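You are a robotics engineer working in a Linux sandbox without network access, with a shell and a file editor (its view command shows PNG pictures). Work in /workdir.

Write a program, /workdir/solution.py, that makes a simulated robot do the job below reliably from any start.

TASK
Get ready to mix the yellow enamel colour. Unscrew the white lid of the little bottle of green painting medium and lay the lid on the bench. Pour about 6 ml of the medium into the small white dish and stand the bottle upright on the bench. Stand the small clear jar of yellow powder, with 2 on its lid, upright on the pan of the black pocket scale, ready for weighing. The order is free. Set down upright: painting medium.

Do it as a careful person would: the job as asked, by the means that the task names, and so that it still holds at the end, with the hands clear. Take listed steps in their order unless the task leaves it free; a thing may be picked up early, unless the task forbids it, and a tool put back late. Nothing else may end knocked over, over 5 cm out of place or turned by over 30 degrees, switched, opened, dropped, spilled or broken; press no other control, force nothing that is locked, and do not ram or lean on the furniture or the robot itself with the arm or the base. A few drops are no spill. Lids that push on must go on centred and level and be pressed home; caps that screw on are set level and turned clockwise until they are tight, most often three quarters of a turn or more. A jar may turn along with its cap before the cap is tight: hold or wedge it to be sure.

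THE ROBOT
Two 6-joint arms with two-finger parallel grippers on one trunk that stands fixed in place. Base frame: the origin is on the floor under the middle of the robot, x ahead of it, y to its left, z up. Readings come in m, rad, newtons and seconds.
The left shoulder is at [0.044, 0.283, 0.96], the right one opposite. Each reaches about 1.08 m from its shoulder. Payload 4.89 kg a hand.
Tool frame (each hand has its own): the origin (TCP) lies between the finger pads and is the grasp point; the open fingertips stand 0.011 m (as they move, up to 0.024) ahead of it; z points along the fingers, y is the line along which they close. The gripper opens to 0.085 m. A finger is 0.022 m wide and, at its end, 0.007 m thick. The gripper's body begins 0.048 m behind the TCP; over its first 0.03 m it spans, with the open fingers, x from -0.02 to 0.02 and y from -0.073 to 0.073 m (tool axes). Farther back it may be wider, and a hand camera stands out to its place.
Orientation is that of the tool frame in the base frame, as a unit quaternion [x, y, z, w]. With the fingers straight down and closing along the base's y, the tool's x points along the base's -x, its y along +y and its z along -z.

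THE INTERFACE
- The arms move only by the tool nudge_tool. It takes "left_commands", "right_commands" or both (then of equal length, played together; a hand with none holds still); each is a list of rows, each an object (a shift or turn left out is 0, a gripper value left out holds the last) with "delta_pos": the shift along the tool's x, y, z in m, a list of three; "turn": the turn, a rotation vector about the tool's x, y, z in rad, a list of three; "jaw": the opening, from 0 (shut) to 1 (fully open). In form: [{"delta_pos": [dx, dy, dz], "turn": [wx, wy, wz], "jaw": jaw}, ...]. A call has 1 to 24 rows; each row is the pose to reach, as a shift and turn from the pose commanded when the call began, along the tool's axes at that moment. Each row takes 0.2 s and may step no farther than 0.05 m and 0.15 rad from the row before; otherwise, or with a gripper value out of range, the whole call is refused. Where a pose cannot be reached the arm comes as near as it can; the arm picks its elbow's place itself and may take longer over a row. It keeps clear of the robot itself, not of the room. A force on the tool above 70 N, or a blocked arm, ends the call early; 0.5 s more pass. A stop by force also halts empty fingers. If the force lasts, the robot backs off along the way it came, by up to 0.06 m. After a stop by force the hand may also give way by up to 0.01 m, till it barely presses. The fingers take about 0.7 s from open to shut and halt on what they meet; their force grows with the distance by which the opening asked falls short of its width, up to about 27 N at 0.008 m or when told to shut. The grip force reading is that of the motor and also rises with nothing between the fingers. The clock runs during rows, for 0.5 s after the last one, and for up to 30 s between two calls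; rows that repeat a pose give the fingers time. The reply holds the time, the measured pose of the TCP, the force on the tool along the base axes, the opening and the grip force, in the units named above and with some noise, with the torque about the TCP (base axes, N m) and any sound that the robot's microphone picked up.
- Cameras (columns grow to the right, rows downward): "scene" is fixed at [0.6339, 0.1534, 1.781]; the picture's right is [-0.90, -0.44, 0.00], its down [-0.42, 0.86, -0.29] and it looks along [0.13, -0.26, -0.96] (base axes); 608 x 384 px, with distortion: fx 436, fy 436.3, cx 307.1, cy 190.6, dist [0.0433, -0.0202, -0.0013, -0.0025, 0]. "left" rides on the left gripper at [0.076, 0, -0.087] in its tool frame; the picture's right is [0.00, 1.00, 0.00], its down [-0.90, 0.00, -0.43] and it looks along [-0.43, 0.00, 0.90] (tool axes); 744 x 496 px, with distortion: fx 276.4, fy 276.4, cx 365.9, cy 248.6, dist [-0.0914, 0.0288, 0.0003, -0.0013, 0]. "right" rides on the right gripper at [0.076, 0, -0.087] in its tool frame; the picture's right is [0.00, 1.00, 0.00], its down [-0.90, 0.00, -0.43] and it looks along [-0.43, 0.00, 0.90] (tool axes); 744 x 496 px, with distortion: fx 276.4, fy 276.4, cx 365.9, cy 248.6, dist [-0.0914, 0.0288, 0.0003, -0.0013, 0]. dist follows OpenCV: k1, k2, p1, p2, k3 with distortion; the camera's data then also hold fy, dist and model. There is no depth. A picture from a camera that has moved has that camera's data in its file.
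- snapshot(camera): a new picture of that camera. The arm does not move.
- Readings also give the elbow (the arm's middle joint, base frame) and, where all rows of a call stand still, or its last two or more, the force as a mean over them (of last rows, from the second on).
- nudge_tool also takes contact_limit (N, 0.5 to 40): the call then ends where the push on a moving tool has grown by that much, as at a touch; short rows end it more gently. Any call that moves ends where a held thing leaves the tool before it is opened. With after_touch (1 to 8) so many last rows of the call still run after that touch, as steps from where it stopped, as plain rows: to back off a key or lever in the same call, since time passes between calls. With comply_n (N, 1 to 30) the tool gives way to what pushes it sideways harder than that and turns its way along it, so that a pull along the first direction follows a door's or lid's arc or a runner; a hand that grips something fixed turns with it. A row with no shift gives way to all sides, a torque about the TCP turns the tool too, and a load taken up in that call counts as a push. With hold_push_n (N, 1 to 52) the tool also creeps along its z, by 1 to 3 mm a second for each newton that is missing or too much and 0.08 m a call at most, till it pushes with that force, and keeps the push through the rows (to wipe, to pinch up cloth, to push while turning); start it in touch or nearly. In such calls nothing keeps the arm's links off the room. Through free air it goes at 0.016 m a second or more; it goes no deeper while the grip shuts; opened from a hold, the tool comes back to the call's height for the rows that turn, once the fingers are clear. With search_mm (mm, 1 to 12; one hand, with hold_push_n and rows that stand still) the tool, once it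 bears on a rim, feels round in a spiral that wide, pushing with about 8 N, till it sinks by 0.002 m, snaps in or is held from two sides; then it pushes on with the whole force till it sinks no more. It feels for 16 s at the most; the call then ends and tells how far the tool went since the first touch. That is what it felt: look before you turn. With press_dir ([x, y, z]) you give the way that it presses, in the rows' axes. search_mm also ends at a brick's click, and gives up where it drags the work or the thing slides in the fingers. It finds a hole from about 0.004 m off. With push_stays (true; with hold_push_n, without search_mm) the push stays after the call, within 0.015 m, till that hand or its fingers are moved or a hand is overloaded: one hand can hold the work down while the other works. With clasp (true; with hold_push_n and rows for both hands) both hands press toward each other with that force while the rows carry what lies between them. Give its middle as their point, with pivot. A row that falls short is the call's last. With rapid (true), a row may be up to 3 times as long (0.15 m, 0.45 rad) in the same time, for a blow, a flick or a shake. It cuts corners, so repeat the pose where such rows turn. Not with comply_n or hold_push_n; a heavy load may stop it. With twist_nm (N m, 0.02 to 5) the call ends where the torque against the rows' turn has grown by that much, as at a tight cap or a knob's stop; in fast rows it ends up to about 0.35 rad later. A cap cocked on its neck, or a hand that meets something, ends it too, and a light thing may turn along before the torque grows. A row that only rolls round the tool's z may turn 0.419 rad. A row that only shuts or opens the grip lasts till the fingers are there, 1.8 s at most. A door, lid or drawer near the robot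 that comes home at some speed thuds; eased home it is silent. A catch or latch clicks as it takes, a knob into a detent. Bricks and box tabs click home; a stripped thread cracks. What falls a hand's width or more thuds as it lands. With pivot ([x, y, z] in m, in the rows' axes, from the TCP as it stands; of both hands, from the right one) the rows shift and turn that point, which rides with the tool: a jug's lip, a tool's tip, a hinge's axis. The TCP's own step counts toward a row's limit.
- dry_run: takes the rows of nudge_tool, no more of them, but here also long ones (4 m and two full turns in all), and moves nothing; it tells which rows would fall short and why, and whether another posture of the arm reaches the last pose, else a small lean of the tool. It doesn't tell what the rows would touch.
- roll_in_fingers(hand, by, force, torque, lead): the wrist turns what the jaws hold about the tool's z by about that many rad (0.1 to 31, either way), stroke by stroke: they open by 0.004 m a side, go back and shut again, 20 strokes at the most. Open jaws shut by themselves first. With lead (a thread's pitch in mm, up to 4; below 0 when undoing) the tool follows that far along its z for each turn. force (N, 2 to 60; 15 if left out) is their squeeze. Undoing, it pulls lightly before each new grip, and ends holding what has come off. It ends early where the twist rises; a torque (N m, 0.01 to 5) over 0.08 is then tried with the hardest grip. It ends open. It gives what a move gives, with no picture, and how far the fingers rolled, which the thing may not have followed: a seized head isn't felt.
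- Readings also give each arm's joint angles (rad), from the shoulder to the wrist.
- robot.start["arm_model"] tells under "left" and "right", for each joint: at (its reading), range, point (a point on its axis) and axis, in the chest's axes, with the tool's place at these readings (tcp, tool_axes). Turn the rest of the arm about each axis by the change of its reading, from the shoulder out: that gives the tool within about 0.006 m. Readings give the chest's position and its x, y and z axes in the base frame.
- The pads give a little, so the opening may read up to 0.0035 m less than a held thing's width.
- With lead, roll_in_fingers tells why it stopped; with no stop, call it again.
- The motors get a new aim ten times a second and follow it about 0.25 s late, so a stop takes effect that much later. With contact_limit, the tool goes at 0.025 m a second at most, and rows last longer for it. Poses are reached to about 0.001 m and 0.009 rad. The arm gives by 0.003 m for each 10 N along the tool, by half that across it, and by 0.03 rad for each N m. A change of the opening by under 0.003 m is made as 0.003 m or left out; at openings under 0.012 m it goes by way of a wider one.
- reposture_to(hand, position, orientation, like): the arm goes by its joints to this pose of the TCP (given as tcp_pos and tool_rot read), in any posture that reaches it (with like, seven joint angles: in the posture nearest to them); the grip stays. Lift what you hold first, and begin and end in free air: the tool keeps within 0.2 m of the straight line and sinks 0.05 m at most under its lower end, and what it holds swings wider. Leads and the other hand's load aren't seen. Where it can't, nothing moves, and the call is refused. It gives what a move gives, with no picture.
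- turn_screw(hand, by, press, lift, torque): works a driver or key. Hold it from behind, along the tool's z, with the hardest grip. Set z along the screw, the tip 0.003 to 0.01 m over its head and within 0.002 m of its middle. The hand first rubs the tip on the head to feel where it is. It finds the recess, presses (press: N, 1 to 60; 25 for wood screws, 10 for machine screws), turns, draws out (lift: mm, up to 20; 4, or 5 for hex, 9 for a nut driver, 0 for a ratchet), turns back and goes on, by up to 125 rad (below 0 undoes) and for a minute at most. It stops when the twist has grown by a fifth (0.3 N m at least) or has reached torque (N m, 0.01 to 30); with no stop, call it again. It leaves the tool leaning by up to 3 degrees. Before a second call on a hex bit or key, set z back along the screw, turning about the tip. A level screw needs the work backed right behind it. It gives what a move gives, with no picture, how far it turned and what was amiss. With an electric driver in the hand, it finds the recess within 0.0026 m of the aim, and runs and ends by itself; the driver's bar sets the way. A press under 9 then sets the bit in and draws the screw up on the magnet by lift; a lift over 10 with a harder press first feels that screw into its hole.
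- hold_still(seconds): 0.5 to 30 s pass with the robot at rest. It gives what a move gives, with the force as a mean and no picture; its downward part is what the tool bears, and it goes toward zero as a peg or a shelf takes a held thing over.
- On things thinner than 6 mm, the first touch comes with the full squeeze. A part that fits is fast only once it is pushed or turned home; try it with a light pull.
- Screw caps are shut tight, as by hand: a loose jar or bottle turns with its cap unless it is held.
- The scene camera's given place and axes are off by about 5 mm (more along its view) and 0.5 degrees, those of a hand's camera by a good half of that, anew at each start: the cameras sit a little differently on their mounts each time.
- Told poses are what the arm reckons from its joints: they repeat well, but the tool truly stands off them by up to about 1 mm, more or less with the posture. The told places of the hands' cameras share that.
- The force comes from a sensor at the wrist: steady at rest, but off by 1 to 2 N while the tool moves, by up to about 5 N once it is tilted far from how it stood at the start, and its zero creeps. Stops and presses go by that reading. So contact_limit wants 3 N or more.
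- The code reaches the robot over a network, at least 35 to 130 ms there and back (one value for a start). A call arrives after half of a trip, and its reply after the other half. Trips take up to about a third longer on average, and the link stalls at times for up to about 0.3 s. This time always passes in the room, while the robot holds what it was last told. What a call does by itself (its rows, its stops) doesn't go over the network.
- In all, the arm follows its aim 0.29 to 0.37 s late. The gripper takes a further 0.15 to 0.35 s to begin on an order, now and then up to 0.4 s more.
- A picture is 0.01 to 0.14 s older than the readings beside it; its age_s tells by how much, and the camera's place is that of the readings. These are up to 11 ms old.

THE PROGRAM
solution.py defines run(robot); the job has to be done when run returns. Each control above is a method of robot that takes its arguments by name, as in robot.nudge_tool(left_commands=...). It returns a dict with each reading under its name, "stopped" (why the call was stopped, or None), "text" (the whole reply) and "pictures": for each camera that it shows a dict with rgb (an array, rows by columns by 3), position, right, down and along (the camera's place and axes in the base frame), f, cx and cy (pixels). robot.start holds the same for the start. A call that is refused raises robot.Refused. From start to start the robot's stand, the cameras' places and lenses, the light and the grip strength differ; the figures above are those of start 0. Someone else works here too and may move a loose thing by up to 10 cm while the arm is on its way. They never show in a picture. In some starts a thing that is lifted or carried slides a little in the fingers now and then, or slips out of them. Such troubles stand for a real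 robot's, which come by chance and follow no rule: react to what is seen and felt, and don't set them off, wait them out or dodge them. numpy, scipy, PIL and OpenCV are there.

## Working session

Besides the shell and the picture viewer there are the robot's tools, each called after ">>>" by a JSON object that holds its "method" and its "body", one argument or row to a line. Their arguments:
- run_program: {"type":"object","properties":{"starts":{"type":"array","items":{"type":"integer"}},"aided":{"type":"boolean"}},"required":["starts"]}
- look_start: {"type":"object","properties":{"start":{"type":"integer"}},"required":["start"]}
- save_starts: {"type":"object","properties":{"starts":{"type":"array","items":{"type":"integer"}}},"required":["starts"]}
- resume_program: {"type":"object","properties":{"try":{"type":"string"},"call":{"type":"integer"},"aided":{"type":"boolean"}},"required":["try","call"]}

Start 0 reads:
t: 0.0
left_tcp_pos: [0.5095, 0.2333, 1.1059]
left_tool_rot: [0.001, 1.0, 0.0, 0.0]
left_wrist_force: [0.0, 0.0, 0.0]
left_ft_torque: [0.0, 0.0, 0.0]
left_grip_width: 0.0852
left_finger_force: 0.0
left_joint angles: [0.115, -0.052, 0.0, 1.717, 1.665, 1.571, 0.113]
left_elbow: [0.037, 0.4159, 1.3841]
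right_tcp_pos: [0.5621, -0.2215, 1.113]
right_tool_rot: [0.0, 1.0, 0.0, 0.0]
right_wrist_force: [0.0, 0.0, 0.0]
right_ft_torque: [0.0, 0.0, 0.0]
right_grip_width: 0.0852
right_finger_force: 0.0
right_joint angles: [0.126, 0.075, 0.0, 1.569, 1.644, 1.571, 0.126]
right_elbow: [0.091, -0.409, 1.3839]
chest position: [0.0002, -0.0, 0.96]
chest axes: [[1.0, -0.0002, 0.0], [0.0002, 1.0, 0.0], [0.0, 0.0, 1.0]]
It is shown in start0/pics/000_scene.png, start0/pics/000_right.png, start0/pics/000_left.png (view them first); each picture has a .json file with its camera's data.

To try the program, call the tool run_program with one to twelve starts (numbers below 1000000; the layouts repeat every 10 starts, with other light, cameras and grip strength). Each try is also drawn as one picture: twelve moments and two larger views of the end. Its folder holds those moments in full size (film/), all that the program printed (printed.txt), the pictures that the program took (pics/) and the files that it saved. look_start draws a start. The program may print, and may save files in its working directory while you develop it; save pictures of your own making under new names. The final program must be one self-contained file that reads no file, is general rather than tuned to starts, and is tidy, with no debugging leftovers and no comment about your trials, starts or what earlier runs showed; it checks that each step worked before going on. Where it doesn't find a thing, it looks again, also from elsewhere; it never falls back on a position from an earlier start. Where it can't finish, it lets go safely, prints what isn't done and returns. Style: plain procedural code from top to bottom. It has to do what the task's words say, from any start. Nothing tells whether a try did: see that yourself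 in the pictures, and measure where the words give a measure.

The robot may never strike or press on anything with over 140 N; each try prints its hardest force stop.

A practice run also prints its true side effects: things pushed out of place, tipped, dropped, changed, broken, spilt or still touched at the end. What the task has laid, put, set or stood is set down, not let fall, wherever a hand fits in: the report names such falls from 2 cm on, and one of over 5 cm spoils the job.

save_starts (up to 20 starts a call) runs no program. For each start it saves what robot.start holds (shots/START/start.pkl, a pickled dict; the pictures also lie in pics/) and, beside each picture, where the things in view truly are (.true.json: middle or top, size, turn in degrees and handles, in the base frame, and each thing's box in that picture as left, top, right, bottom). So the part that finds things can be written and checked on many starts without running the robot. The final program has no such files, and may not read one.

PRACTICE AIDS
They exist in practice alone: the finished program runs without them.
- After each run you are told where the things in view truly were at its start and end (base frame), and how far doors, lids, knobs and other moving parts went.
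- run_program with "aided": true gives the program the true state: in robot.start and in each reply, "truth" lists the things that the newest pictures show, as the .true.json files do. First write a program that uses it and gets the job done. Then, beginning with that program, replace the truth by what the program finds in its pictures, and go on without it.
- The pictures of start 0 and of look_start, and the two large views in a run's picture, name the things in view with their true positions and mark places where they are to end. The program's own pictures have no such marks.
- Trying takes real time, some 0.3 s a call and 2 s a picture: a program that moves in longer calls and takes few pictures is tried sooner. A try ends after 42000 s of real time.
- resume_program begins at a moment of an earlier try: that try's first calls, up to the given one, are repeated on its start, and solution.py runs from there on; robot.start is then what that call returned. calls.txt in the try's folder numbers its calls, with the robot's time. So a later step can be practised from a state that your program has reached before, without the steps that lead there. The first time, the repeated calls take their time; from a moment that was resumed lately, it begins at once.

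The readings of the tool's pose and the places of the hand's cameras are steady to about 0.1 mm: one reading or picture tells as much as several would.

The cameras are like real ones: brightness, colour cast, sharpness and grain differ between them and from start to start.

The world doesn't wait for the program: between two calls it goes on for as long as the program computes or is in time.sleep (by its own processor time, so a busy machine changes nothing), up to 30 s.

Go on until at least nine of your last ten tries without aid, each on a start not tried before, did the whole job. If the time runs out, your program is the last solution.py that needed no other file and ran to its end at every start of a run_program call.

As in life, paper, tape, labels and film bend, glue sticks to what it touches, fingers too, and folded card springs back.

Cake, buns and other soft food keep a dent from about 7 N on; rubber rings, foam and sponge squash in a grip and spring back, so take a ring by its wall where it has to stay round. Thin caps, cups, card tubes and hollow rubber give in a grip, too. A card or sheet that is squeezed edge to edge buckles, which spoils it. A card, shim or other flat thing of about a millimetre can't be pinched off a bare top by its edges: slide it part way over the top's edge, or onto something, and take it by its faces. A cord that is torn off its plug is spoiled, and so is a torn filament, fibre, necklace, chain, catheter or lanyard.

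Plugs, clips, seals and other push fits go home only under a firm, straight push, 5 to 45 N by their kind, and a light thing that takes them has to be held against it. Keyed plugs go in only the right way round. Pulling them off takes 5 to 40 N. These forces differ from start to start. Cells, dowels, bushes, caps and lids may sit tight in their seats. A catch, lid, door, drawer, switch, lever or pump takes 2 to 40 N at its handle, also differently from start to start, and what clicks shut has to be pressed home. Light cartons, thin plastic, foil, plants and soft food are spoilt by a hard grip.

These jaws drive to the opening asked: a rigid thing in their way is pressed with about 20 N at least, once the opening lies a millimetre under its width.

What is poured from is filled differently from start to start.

```bash
cd /workdir; ls -laR . | head -50; cat start0/pics/*.json; nproc; free -g; python3 -c "import cv2, scipy, numpy; print(cv2.__version__, scipy.__version__, numpy.__version__)"
```

```text
.:
total 16
drwxr-xr-x  4 agent agent 4096 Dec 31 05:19 .
drwxr-xr-x 22 root  root  4096 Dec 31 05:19 ..
drwxr-xr-x  2 agent agent 4096 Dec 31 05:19 pics
drwxr-xr-x  3 agent agent 4096 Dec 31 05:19 start0

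./pics:
total 8
drwxr-xr-x 2 agent agent 4096 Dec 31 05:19 .
drwxr-xr-x 4 agent agent 4096 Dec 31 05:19 ..

./start0:
total 12
drwxr-xr-x 3 agent agent 4096 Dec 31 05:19 .
drwxr-xr-x 4 agent agent 4096 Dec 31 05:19 ..
drwxr-xr-x 2 agent agent 4096 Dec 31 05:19 pics

./start0/pics:
total 1280
drwxr-xr-x 2 agent agent   4096 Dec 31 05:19 .
drwxr-xr-x 3 agent agent   4096 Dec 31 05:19 ..
-rw-r--r-- 1 agent agent    272 Jan  1  1970 000_left.json
-rw-r--r-- 1 agent agent 402691 Jan  1  1970 000_left.png
-rw-r--r-- 1 agent agent    272 Jan  1  1970 000_right.json
-rw-r--r-- 1 agent agent 501890 Jan  1  1970 000_right.png
-rw-r--r-- 1 agent agent    278 Jan  1  1970 000_scene.json
-rw-r--r-- 1 agent agent 379095 Jan  1  1970 000_scene.png
{"position": [0.4333, 0.2329, 1.193], "right": [0.0022, 1.0, 0.002], "down": [0.9022, -0.0029, 0.4314], "along": [0.4314, 0.0008, -0.9022], "f": 276.4, "cx": 365.9, "cy": 248.6, "fy": 276.4, "dist": [-0.0914, 0.0288, 0.0003, -0.0013, 0], "model": "radial", "age_s": 0.025}{"position": [0.4863, -0.2217, 1.1996], "right": [0.0, 1.0, 0.0013], "down": [0.9024, -0.0007, 0.4308], "along": [0.4308, 0.0012, -0.9024], "f": 276.4, "cx": 365.9, "cy": 248.6, "fy": 276.4, "dist": [-0.0914, 0.0288, 0.0003, -0.0013, 0], "model": "radial", "age_s": 0.052}{"position": [0.6339, 0.1534, 1.781], "right": [-0.8994, -0.4371, 0.0], "down": [-0.4187, 0.8614, -0.2876], "along": [0.1257, -0.2587, -0.9577], "f": 436.0, "cx": 307.1, "cy": 190.6, "fy": 436.3, "dist": [0.0433, -0.0202, -0.0013, -0.0025, 0], "model": "radial", "age_s": 0.118}2
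               total        used        free      shared  buff/cache   available
Mem:               3           0           3           0           0           3
Swap:              0           0           0
4.12.0 1.16.1 2.3.5
```

View /workdir/start0/pics/000_scene.png

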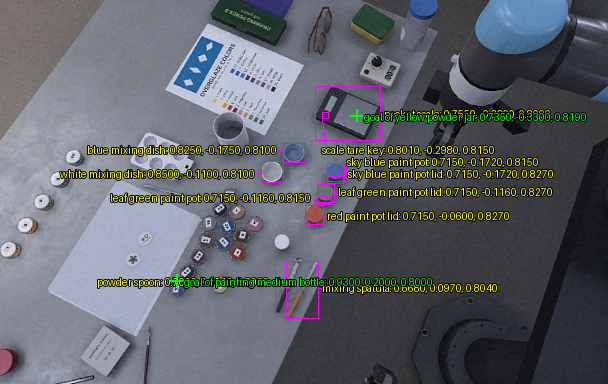

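View /workdir/start0/pics/000_right.png

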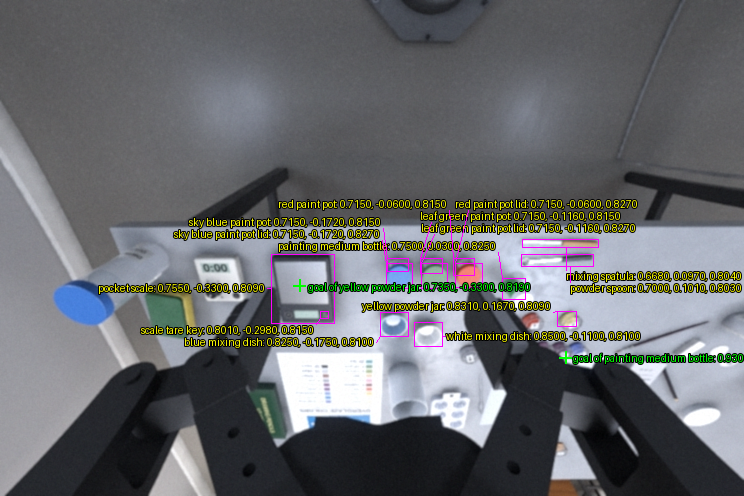

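View /workdir/start0/pics/000_left.png

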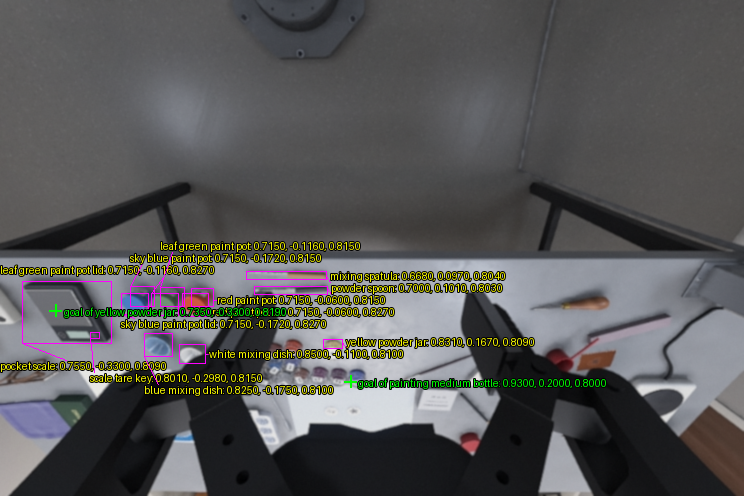

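>>> {"method": "save_starts", "body": {
  "starts": [0,1,2,3,4,5,6,7,8,9,10,11,12,13,14,15,16,17,18,19]
}}

```text
shots/0: start.pkl, pics/000_scene.true.json, pics/000_right.true.json, pics/000_left.true.json
shots/1: start.pkl, pics/000_scene.true.json, pics/000_right.true.json, pics/000_left.true.json
shots/2: start.pkl, pics/000_scene.true.json, pics/000_right.true.json, pics/000_left.true.json
shots/3: start.pkl, pics/000_scene.true.json, pics/000_right.true.json, pics/000_left.true.json
shots/4: start.pkl, pics/000_scene.true.json, pics/000_right.true.json, pics/000_left.true.json
shots/5: start.pkl, pics/000_scene.true.json, pics/000_right.true.json, pics/000_left.true.json
shots/6: start.pkl, pics/000_scene.true.json, pics/000_right.true.json, pics/000_left.true.json
shots/7: start.pkl, pics/000_scene.true.json, pics/000_right.true.json, pics/000_left.true.json
shots/8: start.pkl, pics/000_scene.true.json, pics/000_right.true.json, pics/000_left.true.json
shots/9: start.pkl, pics/000_scene.true.json, pics/000_right.true.json, pics/000_left.true.json
shots/10: start.pkl, pics/000_scene.true.json, pics/000_right.true.json, pics/000_left.true.json
shots/11: start.pkl, pics/000_scene.true.json, pics/000_right.true.json, pics/000_left.true.json
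shots/12: start.pkl, pics/000_scene.true.json, pics/000_right.true.json, pics/000_left.true.json
shots/13: start.pkl, pics/000_scene.true.json, pics/000_right.true.json, pics/000_left.true.json
shots/14: start.pkl, pics/000_scene.true.json, pics/000_right.true.json, pics/000_left.true.json
shots/15: start.pkl, pics/000_scene.true.json, pics/000_right.true.json, pics/000_left.true.json
shots/16: start.pkl, pics/000_scene.true.json, pics/000_right.true.json, pics/000_left.true.json
shots/17: start.pkl, pics/000_scene.true.json, pics/000_right.true.json, pics/000_left.true.json
shots/18: start.pkl, pics/000_scene.true.json, pics/000_right.true.json, pics/000_left.true.json
shots/19: start.pkl, pics/000_scene.true.json, pics/000_right.true.json, pics/000_left.true.json
```

```bash
cd /workdir; ls shots/0/pics; cat shots/0/pics/000_scene.true.json; echo; cat shots/0/pics/000_right.true.json | head -c 3000; python3 -c "
import pickle
d=pickle.load(open('shots/0/start.pkl','rb'))
for k,v in d.items():
    if k=='pictures':
        for c,p in v.items(): print(c,{a:(b if a!='rgb' else b.shape) for a,b in p.items()})
    else: print(k,v)
"
```

```text
000_left.json
000_left.png
000_left.true.json
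000_right.json
000_right.png
000_right.true.json
000_scene.json
000_scene.png
000_scene.true.json
{"time_s": 0.0, "things": [{"name": "painting medium bottle", "centre": [0.75, 0.03, 0.825], "size": [0.028, 0.028, 0.05], "yaw": -90.0, "tilt": 0, "foot_top_z": [0.8, 0.85]}, {"name": "white mixing dish", "centre": [0.85, -0.11, 0.81], "size": [0.05, 0.05, 0.02], "yaw": -90.0, "tilt": 0, "foot_top_z": [0.8, 0.82], "box": [261, 161, 283, 182]}, {"name": "work bench", "top": [0.93, 0.2, 0.8], "size": [1.64, 0.54], "yaw": -90.0}, {"name": "yellow powder jar", "centre": [0.831, 0.167, 0.809], "size": [0.037, 0.037, 0.018], "yaw": -90.0, "tilt": 0, "foot_top_z": [0.8, 0.818]}, {"name": "scale pan", "top": [0.735, -0.33, 0.819], "size": [0.08, 0.08], "yaw": -90.0}, {"name": "sky blue paint pot lid", "centre": [0.715, -0.172, 0.827], "size": [0.04, 0.04, 0.009], "yaw": -90.0, "tilt": 0, "foot_top_z": [0.823, 0.832], "box": [327, 163, 344, 181]}, {"name": "leaf green paint pot lid", "centre": [0.715, -0.116, 0.827], "size": [0.04, 0.04, 0.009], "yaw": -90.0, "tilt": 0, "foot_top_z": [0.823, 0.832], "box": [317, 184, 334, 202]}, {"name": "sky blue paint pot", "centre": [0.715, -0.172, 0.815], "size": [0.036, 0.036, 0.03], "yaw": -90.0, "tilt": 0, "foot_top_z": [0.8, 0.83], "box": [327, 176, 343, 183]}, {"name": "leaf green paint pot", "centre": [0.715, -0.116, 0.815], "size": [0.036, 0.036, 0.03], "yaw": -90.0, "tilt": 0, "foot_top_z": [0.8, 0.83], "box": [317, 196, 331, 204]}, {"name": "mixing spatula", "centre": [0.668, 0.097, 0.804], "size": [0.135, 0.01, 0.008], "yaw": -92.0, "tilt": 0, "foot_top_z": [0.8, 0.808], "box": [286, 261, 318, 318]}, {"name": "red paint pot lid", "centre": [0.715, -0.06, 0.827], "size": [0.04, 0.04, 0.009], "yaw": -90.0, "tilt": 0, "foot_top_z": [0.823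, 0.832], "box": [305, 205, 323, 224]}, {"name": "powder spoon", "centre": [0.7, 0.101, 0.803], "size": [0.128, 0.015, 0.007], "yaw": -86.0, "tilt": 0, "foot_top_z": [0.8, 0.807], "box": [275, 257, 301, 313]}, {"name": "pocket scale", "centre": [0.755, -0.33, 0.809], "size": [0.095, 0.135, 0.019], "yaw": -90.0, "tilt": 0, "foot_top_z": [0.8, 0.819], "box": [315, 86, 380, 140]}, {"name": "red paint pot", "centre": [0.715, -0.06, 0.815], "size": [0.036, 0.036, 0.03], "yaw": -90.0, "tilt": 0, "foot_top_z": [0.8, 0.83]}, {"name": "scale tare key", "centre": [0.801, -0.298, 0.815], "handles": [[0.801, -0.298, 0.817]], "moves": "slides", "axis": [0.0, 0.0, -1.0], "now": -0.0, "shut_open": [0.0, 0.002], "box": [322, 112, 328, 118]}, {"name": "blue mixing dish", "centre": [0.825, -0.175, 0.81], "size": [0.05, 0.05, 0.02], "yaw": -90.0, "tilt": 0, "foot_top_z": [0.8, 0.82], "box": [283, 143, 305, 162]}]}
{"time_s": 0.0, "things": [{"name": "painting medium bottle", "centre": [0.75, 0.03, 0.825], "size": [0.028, 0.028, 0.05], "yaw": -90.0, "tilt": 0, "foot_top_z": [0.8, 0.85], "box": [502, 278, 525, 299]}, {"name": "white mixing dish", "centre": [0.85, -0.11, 0.81], "size": [0.05, 0.05, 0.02], "yaw": -90.0, "tilt": 0, "foot_top_z": [0.8, 0.82], "box": [414, 322, 442, 346]}, {"name": "work bench", "top": [0.93, 0.2, 0.8], "size": [1.64, 0.54], "yaw": -90.0}, {"name": "yellow powder jar", "centre": [0.831, 0.167, 0.809], "size": [0.037, 0.037, 0.018], "yaw": -90.0, "tilt": 0, "foot_top_z": [0.8, 0.818], "box": [557, 311, 576, 326]}, {"name": "scale pan", "top": [0.735, -0.33, 0.819], "size": [0.08, 0.08], "yaw": -90.0}, {"name": "sky blue paint pot lid", "centre": [0.715, -0.172, 0.827], "size": [0.04, 0.04, 0.009], "yaw": -90.0, "tilt": 0, "foot_top_z": [0.823, 0.832], "box": [386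, 263, 412, 288]}, {"name": "leaf green paint pot lid", "centre": [0.715, -0.116, 0.827], "size": [0.04, 0.04, 0.009], "yaw": -90.0, "tilt": 0, "foot_top_z": [0.823, 0.832], "box": [421, 263, 447, 288]}, {"name": "sky blue paint pot", "centre": [0.715, -0.172, 0.815], "size": [0.036, 0.036, 0.03], "yaw": -90.0, "tilt": 0, "foot_top_z": [0.8, 0.83], "box": [387, 258, 408, 271]}, {"name": "leaf green paint pot", "centre": [0.715, -0.116, 0.815], "size": [0.036, 0.036, 0.03], "yaw": -90.0, "tilt": 0, "foot_top_z": [0.8, 0.83], "box": [420, 258, 442, 273]}, {"name": "mixing spatula", "centre": [0.668, 0.097, 0.804], "size": [0.135, 0.01, 0.008], "yaw": -92.0, "tilt": 0, "foot_top_z": [0.8, 0.808], "box": [522, 239, 598, 247]}, {"name": "red paint pot lid", "centre": [0.715, -0.06, 0.827], "size": [0.04, 0.04, 0.009], "yaw": -90.0, "tilt": 0, "foot_top_z": [0.823, 0.832], "box": [455, 263, 482, 287]}, {"name": "powder spoon", "centre": [0.7, 0.101, 0.803], "size": [0.128, 0.015, 0.007], "yaw": -86.0, "tilt": 0, "foot_top_z": [0.8, 0.807], "box": [521, 254, 593, 266]}, {"name": "pocket scale", "centre": [0.755, -0.33, 0.809], "size": [0.095, 0.135, 0.019], "yaw": -90.0, "tilt": 0, "foot_top_z": [0.8, 0.819], "box": [271, 254, 334, 323]}, {"name": "red paint pot", "centre": [0.715, -0.06, 0.815], "size": [0.036, 0.036, 0.03], "yaw": -90.0, "tilt": 0, "foot_top_z": [0.8, 0.83], "box": [453, 258, 474, 275]}, {"name": "scale tare key", "centre": [0.801, -0.298, 0.815], "handles": [[0.801, -0.298, 0.817]], "moves": "slides", "axis": [0.0, 0.0, -1.0], "now": -0.0, "shut_open": [0.0, 0.002], "box": [320, 311, 328, 318]}, {"name": "blue mixing dish", "centre": [0.825, -0.175, 0.81], "size": [0.05, 0.05, 0.02], "yaw": -90.0, "tilt": 0, "foot_top_z": [0.8, 0.82], "box": [380, 312, 408,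 336]}]}stopped None
text t: 0.0
left_tcp_pos: [0.5095, 0.2333, 1.1059]
left_tool_rot: [0.001, 1.0, 0.0, 0.0]
left_wrist_force: [0.0, 0.0, 0.0]
left_ft_torque: [0.0, 0.0, 0.0]
left_grip_width: 0.0852
left_finger_force: 0.0
left_joint angles: [0.115, -0.052, 0.0, 1.717, 1.665, 1.571, 0.113]
left_elbow: [0.037, 0.4159, 1.3841]
right_tcp_pos: [0.5621, -0.2215, 1.113]
right_tool_rot: [0.0, 1.0, 0.0, 0.0]
right_wrist_force: [0.0, 0.0, 0.0]
right_ft_torque: [0.0, 0.0, 0.0]
right_grip_width: 0.0852
right_finger_force: 0.0
right_joint angles: [0.126, 0.075, 0.0, 1.569, 1.644, 1.571, 0.126]
right_elbow: [0.091, -0.409, 1.3839]
chest position: [0.0002, -0.0, 0.96]
chest axes: [[1.0, -0.0002, 0.0], [0.0002, 1.0, 0.0], [0.0, 0.0, 1.0]]
t 0.0
left_tcp_pos [0.5095, 0.2333, 1.1059]
left_tool_rot [0.001, 1.0, 0.0, 0.0]
left_wrist_force [0.0, 0.0, 0.0]
left_ft_torque [0.0, 0.0, 0.0]
left_grip_width 0.0852
left_finger_force 0.0
left_joint angles [0.115, -0.052, 0.0, 1.717, 1.665, 1.571, 0.113]
left_elbow [0.037, 0.4159, 1.3841]
right_tcp_pos [0.5621, -0.2215, 1.113]
right_tool_rot [0.0, 1.0, 0.0, 0.0]
right_wrist_force [0.0, 0.0, 0.0]
right_ft_torque [0.0, 0.0, 0.0]
right_grip_width 0.0852
right_finger_force 0.0
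right_joint angles [0.126, 0.075, 0.0, 1.569, 1.644, 1.571, 0.126]
right_elbow [0.091, -0.409, 1.3839]
chest position [0.0002, -0.0, 0.96]
chest axes [[1.0, -0.0002, 0.0], [0.0002, 1.0, 0.0], [0.0, 0.0, 1.0]]
scene {'position': array([0.6339, 0.1534, 1.781 ]), 'right': array([-0.8994, -0.4371,  0.    ]), 'down': array([-0.4187,  0.8614, -0.2876]), 'along': array([ 0.1257, -0.2587, -0.9577]), 'f': 436.0, 'cx': 307.1, 'cy': 190.6, 'fy': 436.3, 'dist': array([ 0.0433, -0.0202, -0.0013, -0.0025,  0.    ]), 'model': 'radial', 'age_s': 0.118, 'rgb': (384, 608, 3)}
right {'position': array([ 0.4863, -0.2217,  1.1996]), 'right': array([0.    , 1.    , 0.0013]), 'down': array([ 9.024e-01, -7.000e-04,  4.308e-01]), 'along': array([ 0.4308,  0.0012, -0.9024]), 'f': 276.4, 'cx': 365.9, 'cy': 248.6, 'fy': 276.4, 'dist': array([-0.0914,  0.0288,  0.0003, -0.0013,  0.    ]), 'model': 'radial', 'age_s': 0.052, 'rgb': (496, 744, 3)}
left {'position': array([0.4333, 0.2329, 1.193 ]), 'right': array([0.0022, 1.    , 0.002 ]), 'down': array([ 0.9022, -0.0029,  0.4314]), 'along': array([ 4.314e-01,  8.000e-04, -9.022e-01]), 'f': 276.4, 'cx': 365.9, 'cy': 248.6, 'fy': 276.4, 'dist': array([-0.0914,  0.0288,  0.0003, -0.0013,  0.    ]), 'model': 'radial', 'age_s': 0.025, 'rgb': (496, 744, 3)}
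arm_model {'left': {'at': [0.11484, -0.05288, 0.0, 1.71723, 1.66504, 1.57115, 0.11327], 'range': [[-2.96706, 2.96706], [-1.65806, 1.95477], [0.0, 0.0], [0.03491, 2.86234], [-1.15192, 4.76475], [-2.96706, 2.96706], [-3.05433, 3.05433]], 'point': [[0.06, 0.42, 0.0], [0.0442, 0.2829, 0.0], [0.0442, 0.2829, 0.0], [0.0369, 0.4156, 0.4244], [0.4246, 0.3709, 0.3878], [0.41, 0.2447, 0.3878], [0.5095, 0.2333, 0.2879]], 'axis': [[0.0, 0.0, -1.0], [0.1146, 0.9934, 0.0], [0.0, 0.0, 0.0], [0.1146, 0.9934, 0.0], [-0.1146, -0.9934, 0.0], [0.9934, -0.1146, 0.0007], [-0.0007, -0.0002, 1.0]], 'slides': [False, False, False, False, False, False, False], 'tcp': [0.5095, 0.2333, 0.1458], 'tool_axes': [[-1.0, 0.0016, -0.0007], [0.0016, 1.0, 0.0002], [0.0007, 0.0002, -1.0]]}, 'right': {'at': [0.12566, 0.07522, 0.0, 1.56905, 1.64427, 1.5708, 0.12514], 'range': [[-2.96706, 2.96706], [-1.65806, 1.95477], [0.0, 0.0], [0.03491, 2.86234], [-1.15192, 4.76475], [-2.96706, 2.96706], [-3.05433, 3.05433]], 'point': [[0.06, -0.42, 0.0], [0.0427, -0.2831, 0.0], [0.0427, -0.2831, 0.0], [0.0908, -0.4091, 0.4238], [0.4787, -0.36, 0.395], [0.4628, -0.234, 0.395], [0.562, -0.2215, 0.295]], 'axis': [[0.0, 0.0, 1.0], [-0.1254, 0.9921, 0.0], [0.0, 0.0, 0.0], [-0.1254, 0.9921, 0.0], [0.1254, -0.9921, 0.0], [-0.9921, -0.1254, 0.0001], [-0.0001, 0.0, -1.0]], 'slides': [False, False, False, False, False, False, False], 'tcp': [0.5619, -0.2215, 0.1529], 'tool_axes': [[-1.0, -0.0006, 0.0001], [-0.0006, 1.0, 0.0], [-0.0001, 0.0, -1.0]]}}
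```

```bash
cd /workdir; python3 -c "
import json,pickle
for s in range(20):
    th={}
    for c in ['scene','right','left']:
        for t in json.load(open(f'shots/{s}/pics/000_{c}.true.json'))['things']: th[t['name']]=t
    d=pickle.load(open(f'shots/{s}/start.pkl','rb'))
    print(s, 'L',d['left_tcp_pos'],'R',d['right_tcp_pos'],d['chest position'],d['chest axes'][0], d['pictures']['scene']['position'],d['pictures']['scene']['f'],d['pictures']['scene']['rgb'].shape,d['pictures']['left']['f'],d['pictures']['left']['rgb'].shape)
    for n in ['painting medium bottle','white mixing dish','blue mixing dish','yellow powder jar','scale pan','pocket scale','work bench','red paint pot']:
        t=th.get(n)
        if t: print('   ',n,t.get('centre',t.get('top')),t['size'],t['yaw'])
    if s==0: print(list(th))
"
python3 -c "
from PIL import Image
im=Image.new('RGB',(608*3,384*4))
for s in range(12):
    im.paste(Image.open(f'/workdir/shots/{s}/pics/000_scene.png').resize((608,384)),(608*(s%3),384*(s//3)))
im.save('/workdir/pics/scenes.png')"
```

```text
0 L [0.5095, 0.2333, 1.1059] R [0.5621, -0.2215, 1.113] [0.0002, -0.0, 0.96] [1.0, -0.0002, 0.0] [0.6339 0.1534 1.781 ] 436.0 (384, 608, 3) 276.4 (496, 744, 3)
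    painting medium bottle [0.75, 0.03, 0.825] [0.028, 0.028, 0.05] -90.0
    white mixing dish [0.85, -0.11, 0.81] [0.05, 0.05, 0.02] -90.0
    blue mixing dish [0.825, -0.175, 0.81] [0.05, 0.05, 0.02] -90.0
    yellow powder jar [0.831, 0.167, 0.809] [0.037, 0.037, 0.018] -90.0
    scale pan [0.735, -0.33, 0.819] [0.08, 0.08] -90.0
    pocket scale [0.755, -0.33, 0.809] [0.095, 0.135, 0.019] -90.0
    work bench [0.93, 0.2, 0.8] [1.64, 0.54] -90.0
    red paint pot [0.715, -0.06, 0.815] [0.036, 0.036, 0.03] -90.0
['painting medium bottle', 'white mixing dish', 'work bench', 'yellow powder jar', 'scale pan', 'sky blue paint pot lid', 'leaf green paint pot lid', 'sky blue paint pot', 'leaf green paint pot', 'mixing spatula', 'red paint pot lid', 'powder spoon', 'pocket scale', 'red paint pot', 'scale tare key', 'blue mixing dish']
1 L [0.6153, 0.2128, 1.1288] R [0.6262, -0.2804, 1.1007] [0.0001, -0.0001, 0.9601] [1.0, -0.0002, 0.0] [0.7772 0.0762 1.781 ] 335.8 (384, 608, 3) 276.4 (496, 744, 3)
    painting medium bottle [0.65, 0.03, 0.825] [0.028, 0.028, 0.05] -90.0
    white mixing dish [0.75, -0.11, 0.81] [0.05, 0.05, 0.02] -90.0
    blue mixing dish [0.725, -0.175, 0.81] [0.05, 0.05, 0.02] -90.0
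    yellow powder jar [0.731, 0.167, 0.809] [0.037, 0.037, 0.018] -90.0
    scale pan [0.635, -0.33, 0.819] [0.08, 0.08] -90.0
    pocket scale [0.655, -0.33, 0.809] [0.095, 0.135, 0.019] -90.0
    work bench [0.83, 0.2, 0.8] [1.64, 0.54] -90.0
2 L [0.5082, 0.2369, 1.1515] R [0.5438, -0.1361, 1.1147] [0.0001, -0.0001, 0.9599] [1.0, 0.0, 0.0] [0.9349 0.0629 1.7645] 436.3 (384, 608, 3) 276.4 (496, 744, 3)
    painting medium bottle [0.7, 0.08, 0.825] [0.028, 0.028, 0.05] -90.0
    white mixing dish [0.8, -0.06, 0.81] [0.05, 0.05, 0.02] -90.0
    yellow powder jar [0.781, 0.217, 0.809] [0.037, 0.037, 0.018] -90.0
    scale pan [0.685, -0.28, 0.819] [0.08, 0.08] -90.0
    pocket scale [0.705, -0.28, 0.809] [0.095, 0.135, 0.019] -90.0
    work bench [0.88, 0.25, 0.8] [1.64, 0.54] -90.0
    red paint pot [0.665, -0.01, 0.815] [0.036, 0.036, 0.03] -90.0
3 L [0.6559, 0.3431, 1.0533] R [0.5134, -0.2252, 1.1462] [-0.0001, 0.0001, 0.96] [1.0, -0.0002, 0.0] [ 0.8627 -0.0492  1.822 ] 470.9 (384, 608, 3) 276.4 (496, 744, 3)
    painting medium bottle [0.75, 0.03, 0.825] [0.028, 0.028, 0.05] -90.0
    white mixing dish [0.85, -0.11, 0.81] [0.05, 0.05, 0.02] -90.0
    yellow powder jar [0.831, 0.167, 0.809] [0.037, 0.037, 0.018] -90.0
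    scale pan [0.735, -0.33, 0.819] [0.08, 0.08] -90.0
    work bench [0.93, 0.2, 0.8] [1.64, 0.54] -90.0
4 L [0.6285, 0.2905, 1.1131] R [0.594, -0.2656, 1.1255] [0.0, 0.0002, 0.9599] [1.0, -0.0002, 0.0] [ 0.709  -0.0851  1.8062] 513.1 (384, 608, 3) 276.4 (496, 744, 3)
    painting medium bottle [0.65, 0.03, 0.825] [0.028, 0.028, 0.05] -90.0
    white mixing dish [0.75, -0.11, 0.81] [0.05, 0.05, 0.02] -90.0
    blue mixing dish [0.725, -0.175, 0.81] [0.05, 0.05, 0.02] -90.0
    yellow powder jar [0.731, 0.167, 0.809] [0.037, 0.037, 0.018] -90.0
    scale pan [0.635, -0.33, 0.819] [0.08, 0.08] -90.0
    pocket scale [0.655, -0.33, 0.809] [0.095, 0.135, 0.019] -90.0
    work bench [0.83, 0.2, 0.8] [1.64, 0.54] -90.0
5 L [0.5171, 0.2166, 1.1481] R [0.5541, -0.2379, 1.0525] [-0.0001, 0.0, 0.96] [1.0, -0.0002, 0.0] [0.5793 0.0076 1.8137] 513.1 (384, 608, 3) 276.4 (496, 744, 3)
    painting medium bottle [0.7, 0.08, 0.825] [0.028, 0.028, 0.05] -90.0
    white mixing dish [0.8, -0.06, 0.81] [0.05, 0.05, 0.02] -90.0
    yellow powder jar [0.781, 0.217, 0.809] [0.037, 0.037, 0.018] -90.0
    scale pan [0.685, -0.28, 0.819] [0.08, 0.08] -90.0
    pocket scale [0.705, -0.28, 0.809] [0.095, 0.135, 0.019] -90.0
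    work bench [0.88, 0.25, 0.8] [1.64, 0.54] -90.0
6 L [0.62, 0.3098, 1.1345] R [0.6503, -0.2209, 1.0813] [-0.0001, 0.0, 0.96] [1.0, -0.0002, 0.0] [ 0.9496 -0.1746  1.773 ] 459.0 (384, 608, 3) 276.4 (496, 744, 3)
    painting medium bottle [0.75, 0.03, 0.825] [0.028, 0.028, 0.05] -90.0
    white mixing dish [0.85, -0.11, 0.81] [0.05, 0.05, 0.02] -90.0
    blue mixing dish [0.825, -0.175, 0.81] [0.05, 0.05, 0.02] -90.0
    yellow powder jar [0.831, 0.167, 0.809] [0.037, 0.037, 0.018] -90.0
    scale pan [0.735, -0.33, 0.819] [0.08, 0.08] -90.0
    pocket scale [0.755, -0.33, 0.809] [0.095, 0.135, 0.019] -90.0
    work bench [0.93, 0.2, 0.8] [1.64, 0.54] -90.0
    red paint pot [0.715, -0.06, 0.815] [0.036, 0.036, 0.03] -90.0
7 L [0.5554, 0.2382, 1.1349] R [0.6121, -0.2976, 1.0563] [0.0001, -0.0001, 0.96] [1.0, -0.0002, 0.0] [ 0.7709 -0.1597  1.7823] 429.9 (384, 608, 3) 276.4 (496, 744, 3)
    painting medium bottle [0.65, 0.03, 0.825] [0.028, 0.028, 0.05] -90.0
    white mixing dish [0.75, -0.11, 0.81] [0.05, 0.05, 0.02] -90.0
    blue mixing dish [0.725, -0.175, 0.81] [0.05, 0.05, 0.02] -90.0
    yellow powder jar [0.731, 0.167, 0.809] [0.037, 0.037, 0.018] -90.0
    scale pan [0.635, -0.33, 0.819] [0.08, 0.08] -90.0
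    pocket scale [0.655, -0.33, 0.809] [0.095, 0.135, 0.019] -90.0
    work bench [0.83, 0.2, 0.8] [1.64, 0.54] -90.0
8 L [0.6478, 0.2944, 1.062] R [0.5861, -0.1917, 1.141] [0.0001, 0.0001, 0.9599] [1.0, -0.0002, 0.0] [ 0.7984 -0.3035  1.7356] 429.0 (384, 608, 3) 276.4 (496, 744, 3)
    painting medium bottle [0.7, 0.08, 0.825] [0.028, 0.028, 0.05] -90.0
    white mixing dish [0.8, -0.06, 0.81] [0.05, 0.05, 0.02] -90.0
    yellow powder jar [0.781, 0.217, 0.809] [0.037, 0.037, 0.018] -90.0
    scale pan [0.685, -0.28, 0.819] [0.08, 0.08] -90.0
    work bench [0.88, 0.25, 0.8] [1.64, 0.54] -90.0
9 L [0.6448, 0.2119, 1.0724] R [0.6233, -0.2044, 1.0962] [-0.0, 0.0, 0.9601] [1.0, -0.0002, 0.0] [ 0.7663 -0.1734  1.8065] 425.2 (384, 608, 3) 276.4 (496, 744, 3)
    painting medium bottle [0.75, 0.03, 0.825] [0.028, 0.028, 0.05] -90.0
    white mixing dish [0.85, -0.11, 0.81] [0.05, 0.05, 0.02] -90.0
    yellow powder jar [0.831, 0.167, 0.809] [0.037, 0.037, 0.018] -90.0
    scale pan [0.735, -0.33, 0.819] [0.08, 0.08] -90.0
    work bench [0.93, 0.2, 0.8] [1.64, 0.54] -90.0
    red paint pot [0.715, -0.06, 0.815] [0.036, 0.036, 0.03] -90.0
10 L [0.5069, 0.238, 1.158] R [0.5771, -0.2995, 1.1162] [0.0002, -0.0, 0.9601] [1.0, -0.0002, 0.0] [0.6484 0.0323 1.8298] 500.2 (384, 608, 3) 276.4 (496, 744, 3)
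    painting medium bottle [0.75, 0.03, 0.825] [0.028, 0.028, 0.05] -90.0
    white mixing dish [0.85, -0.11, 0.81] [0.05, 0.05, 0.02] -90.0
    yellow powder jar [0.831, 0.167, 0.809] [0.037, 0.037, 0.018] -90.0
    scale pan [0.735, -0.33, 0.819] [0.08, 0.08] -90.0
    pocket scale [0.755, -0.33, 0.809] [0.095, 0.135, 0.019] -90.0
    work bench [0.93, 0.2, 0.8] [1.64, 0.54] -90.0
11 L [0.5605, 0.1952, 1.0832] R [0.533, -0.1732, 1.1352] [0.0001, -0.0001, 0.9601] [1.0, 0.0, 0.0] [ 0.8101 -0.0437  1.7891] 458.6 (384, 608, 3) 276.4 (496, 744, 3)
    painting medium bottle [0.65, 0.03, 0.825] [0.028, 0.028, 0.05] -90.0
    white mixing dish [0.75, -0.11, 0.81] [0.05, 0.05, 0.02] -90.0
    yellow powder jar [0.731, 0.167, 0.809] [0.037, 0.037, 0.018] -90.0
    scale pan [0.635, -0.33, 0.819] [0.08, 0.08] -90.0
    work bench [0.83, 0.2, 0.8] [1.64, 0.54] -90.0
12 L [0.5046, 0.2444, 1.151] R [0.5276, -0.189, 1.1343] [0.0001, 0.0, 0.9598] [1.0, 0.0, 0.0] [ 0.8057 -0.1002  1.8025] 361.5 (384, 608, 3) 276.4 (496, 744, 3)
    painting medium bottle [0.7, 0.08, 0.825] [0.028, 0.028, 0.05] -90.0
    white mixing dish [0.8, -0.06, 0.81] [0.05, 0.05, 0.02] -90.0
    yellow powder jar [0.781, 0.217, 0.809] [0.037, 0.037, 0.018] -90.0
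    scale pan [0.685, -0.28, 0.819] [0.08, 0.08] -90.0
    pocket scale [0.705, -0.28, 0.809] [0.095, 0.135, 0.019] -90.0
    work bench [0.88, 0.25, 0.8] [1.64, 0.54] -90.0
    red paint pot [0.665, -0.01, 0.815] [0.036, 0.036, 0.03] -90.0
13 L [0.6011, 0.3133, 1.0942] R [0.5171, -0.2158, 1.1289] [0.0, 0.0002, 0.9599] [1.0, -0.0002, 0.0] [ 0.8469 -0.0032  1.8115] 486.2 (384, 608, 3) 276.4 (496, 744, 3)
    painting medium bottle [0.75, 0.03, 0.825] [0.028, 0.028, 0.05] -90.0
    white mixing dish [0.85, -0.11, 0.81] [0.05, 0.05, 0.02] -90.0
    yellow powder jar [0.831, 0.167, 0.809] [0.037, 0.037, 0.018] -90.0
    scale pan [0.735, -0.33, 0.819] [0.08, 0.08] -90.0
    work bench [0.93, 0.2, 0.8] [1.64, 0.54] -90.0
    red paint pot [0.715, -0.06, 0.815] [0.036, 0.036, 0.03] -90.0
14 L [0.5099, 0.2331, 1.1483] R [0.6405, -0.2606, 1.0605] [0.0001, 0.0, 0.96] [1.0, -0.0002, 0.0] [ 0.8893 -0.0216  1.7547] 504.6 (384, 608, 3) 276.4 (496, 744, 3)
    painting medium bottle [0.65, 0.03, 0.825] [0.028, 0.028, 0.05] -90.0
    white mixing dish [0.75, -0.11, 0.81] [0.05, 0.05, 0.02] -90.0
    blue mixing dish [0.725, -0.175, 0.81] [0.05, 0.05, 0.02] -90.0
    yellow powder jar [0.731, 0.167, 0.809] [0.037, 0.037, 0.018] -90.0
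    scale pan [0.635, -0.33, 0.819] [0.08, 0.08] -90.0
    pocket scale [0.655, -0.33, 0.809] [0.095, 0.135, 0.019] -90.0
    work bench [0.83, 0.2, 0.8] [1.64, 0.54] -90.0
    red paint pot [0.615, -0.06, 0.815] [0.036, 0.036, 0.03] -90.0
15 L [0.5149, 0.2217, 1.1584] R [0.5145, -0.2219, 1.0784] [-0.0001, 0.0, 0.9599] [1.0, -0.0002, 0.0] [ 0.7329 -0.075   1.8141] 383.7 (384, 608, 3) 276.4 (496, 744, 3)
    painting medium bottle [0.7, 0.08, 0.825] [0.028, 0.028, 0.05] -90.0
    white mixing dish [0.8, -0.06, 0.81] [0.05, 0.05, 0.02] -90.0
    yellow powder jar [0.781, 0.217, 0.809] [0.037, 0.037, 0.018] -90.0
    scale pan [0.685, -0.28, 0.819] [0.08, 0.08] -90.0
    pocket scale [0.705, -0.28, 0.809] [0.095, 0.135, 0.019] -90.0
    work bench [0.88, 0.25, 0.8] [1.64, 0.54] -90.0
16 L [0.5092, 0.2337, 1.0754] R [0.5302, -0.2764, 1.131] [0.0001, -0.0001, 0.9602] [1.0, -0.0002, 0.0] [ 0.7856 -0.0783  1.8021] 432.7 (384, 608, 3) 276.4 (496, 744, 3)
    painting medium bottle [0.75, 0.03, 0.825] [0.028, 0.028, 0.05] -90.0
    white mixing dish [0.85, -0.11, 0.81] [0.05, 0.05, 0.02] -90.0
    yellow powder jar [0.831, 0.167, 0.809] [0.037, 0.037, 0.018] -90.0
    scale pan [0.735, -0.33, 0.819] [0.08, 0.08] -90.0
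    pocket scale [0.755, -0.33, 0.809] [0.095, 0.135, 0.019] -90.0
    work bench [0.93, 0.2, 0.8] [1.64, 0.54] -90.0
17 L [0.6155, 0.3223, 1.1351] R [0.656, -0.3316, 1.0839] [-0.0001, -0.0, 0.96] [1.0, -0.0002, 0.0] [0.4299 0.0954 1.7999] 513.1 (384, 608, 3) 276.4 (496, 744, 3)
    painting medium bottle [0.65, 0.03, 0.825] [0.028, 0.028, 0.05] -90.0
    white mixing dish [0.75, -0.11, 0.81] [0.05, 0.05, 0.02] -90.0
    blue mixing dish [0.725, -0.175, 0.81] [0.05, 0.05, 0.02] -90.0
    yellow powder jar [0.731, 0.167, 0.809] [0.037, 0.037, 0.018] -90.0
    scale pan [0.635, -0.33, 0.819] [0.08, 0.08] -90.0
    pocket scale [0.655, -0.33, 0.809] [0.095, 0.135, 0.019] -90.0
    work bench [0.83, 0.2, 0.8] [1.64, 0.54] -90.0
18 L [0.5294, 0.2815, 1.1526] R [0.5428, -0.1403, 1.1277] [-0.0002, -0.0, 0.9598] [1.0, 0.0, 0.0] [ 0.729  -0.3044  1.7522] 416.7 (384, 608, 3) 276.4 (496, 744, 3)
    painting medium bottle [0.7, 0.08, 0.825] [0.028, 0.028, 0.05] -90.0
    white mixing dish [0.8, -0.06, 0.81] [0.05, 0.05, 0.02] -90.0
    yellow powder jar [0.781, 0.217, 0.809] [0.037, 0.037, 0.018] -90.0
    scale pan [0.685, -0.28, 0.819] [0.08, 0.08] -90.0
    pocket scale [0.705, -0.28, 0.809] [0.095, 0.135, 0.019] -90.0
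    work bench [0.88, 0.25, 0.8] [1.64, 0.54] -90.0
    red paint pot [0.665, -0.01, 0.815] [0.036, 0.036, 0.03] -90.0
19 L [0.498, 0.2571, 1.108] R [0.5238, -0.1982, 1.1147] [-0.0001, -0.0, 0.9599] [1.0, -0.0002, 0.0] [ 1.0365 -0.0691  1.7644] 513.1 (384, 608, 3) 276.4 (496, 744, 3)
    painting medium bottle [0.75, 0.03, 0.825] [0.028, 0.028, 0.05] -90.0
    white mixing dish [0.85, -0.11, 0.81] [0.05, 0.05, 0.02] -90.0
    yellow powder jar [0.831, 0.167, 0.809] [0.037, 0.037, 0.018] -90.0
    scale pan [0.735, -0.33, 0.819] [0.08, 0.08] -90.0
    pocket scale [0.755, -0.33, 0.809] [0.095, 0.135, 0.019] -90.0
    work bench [0.93, 0.2, 0.8] [1.64, 0.54] -90.0
    red paint pot [0.715, -0.06, 0.815] [0.036, 0.036, 0.03] -90.0
```

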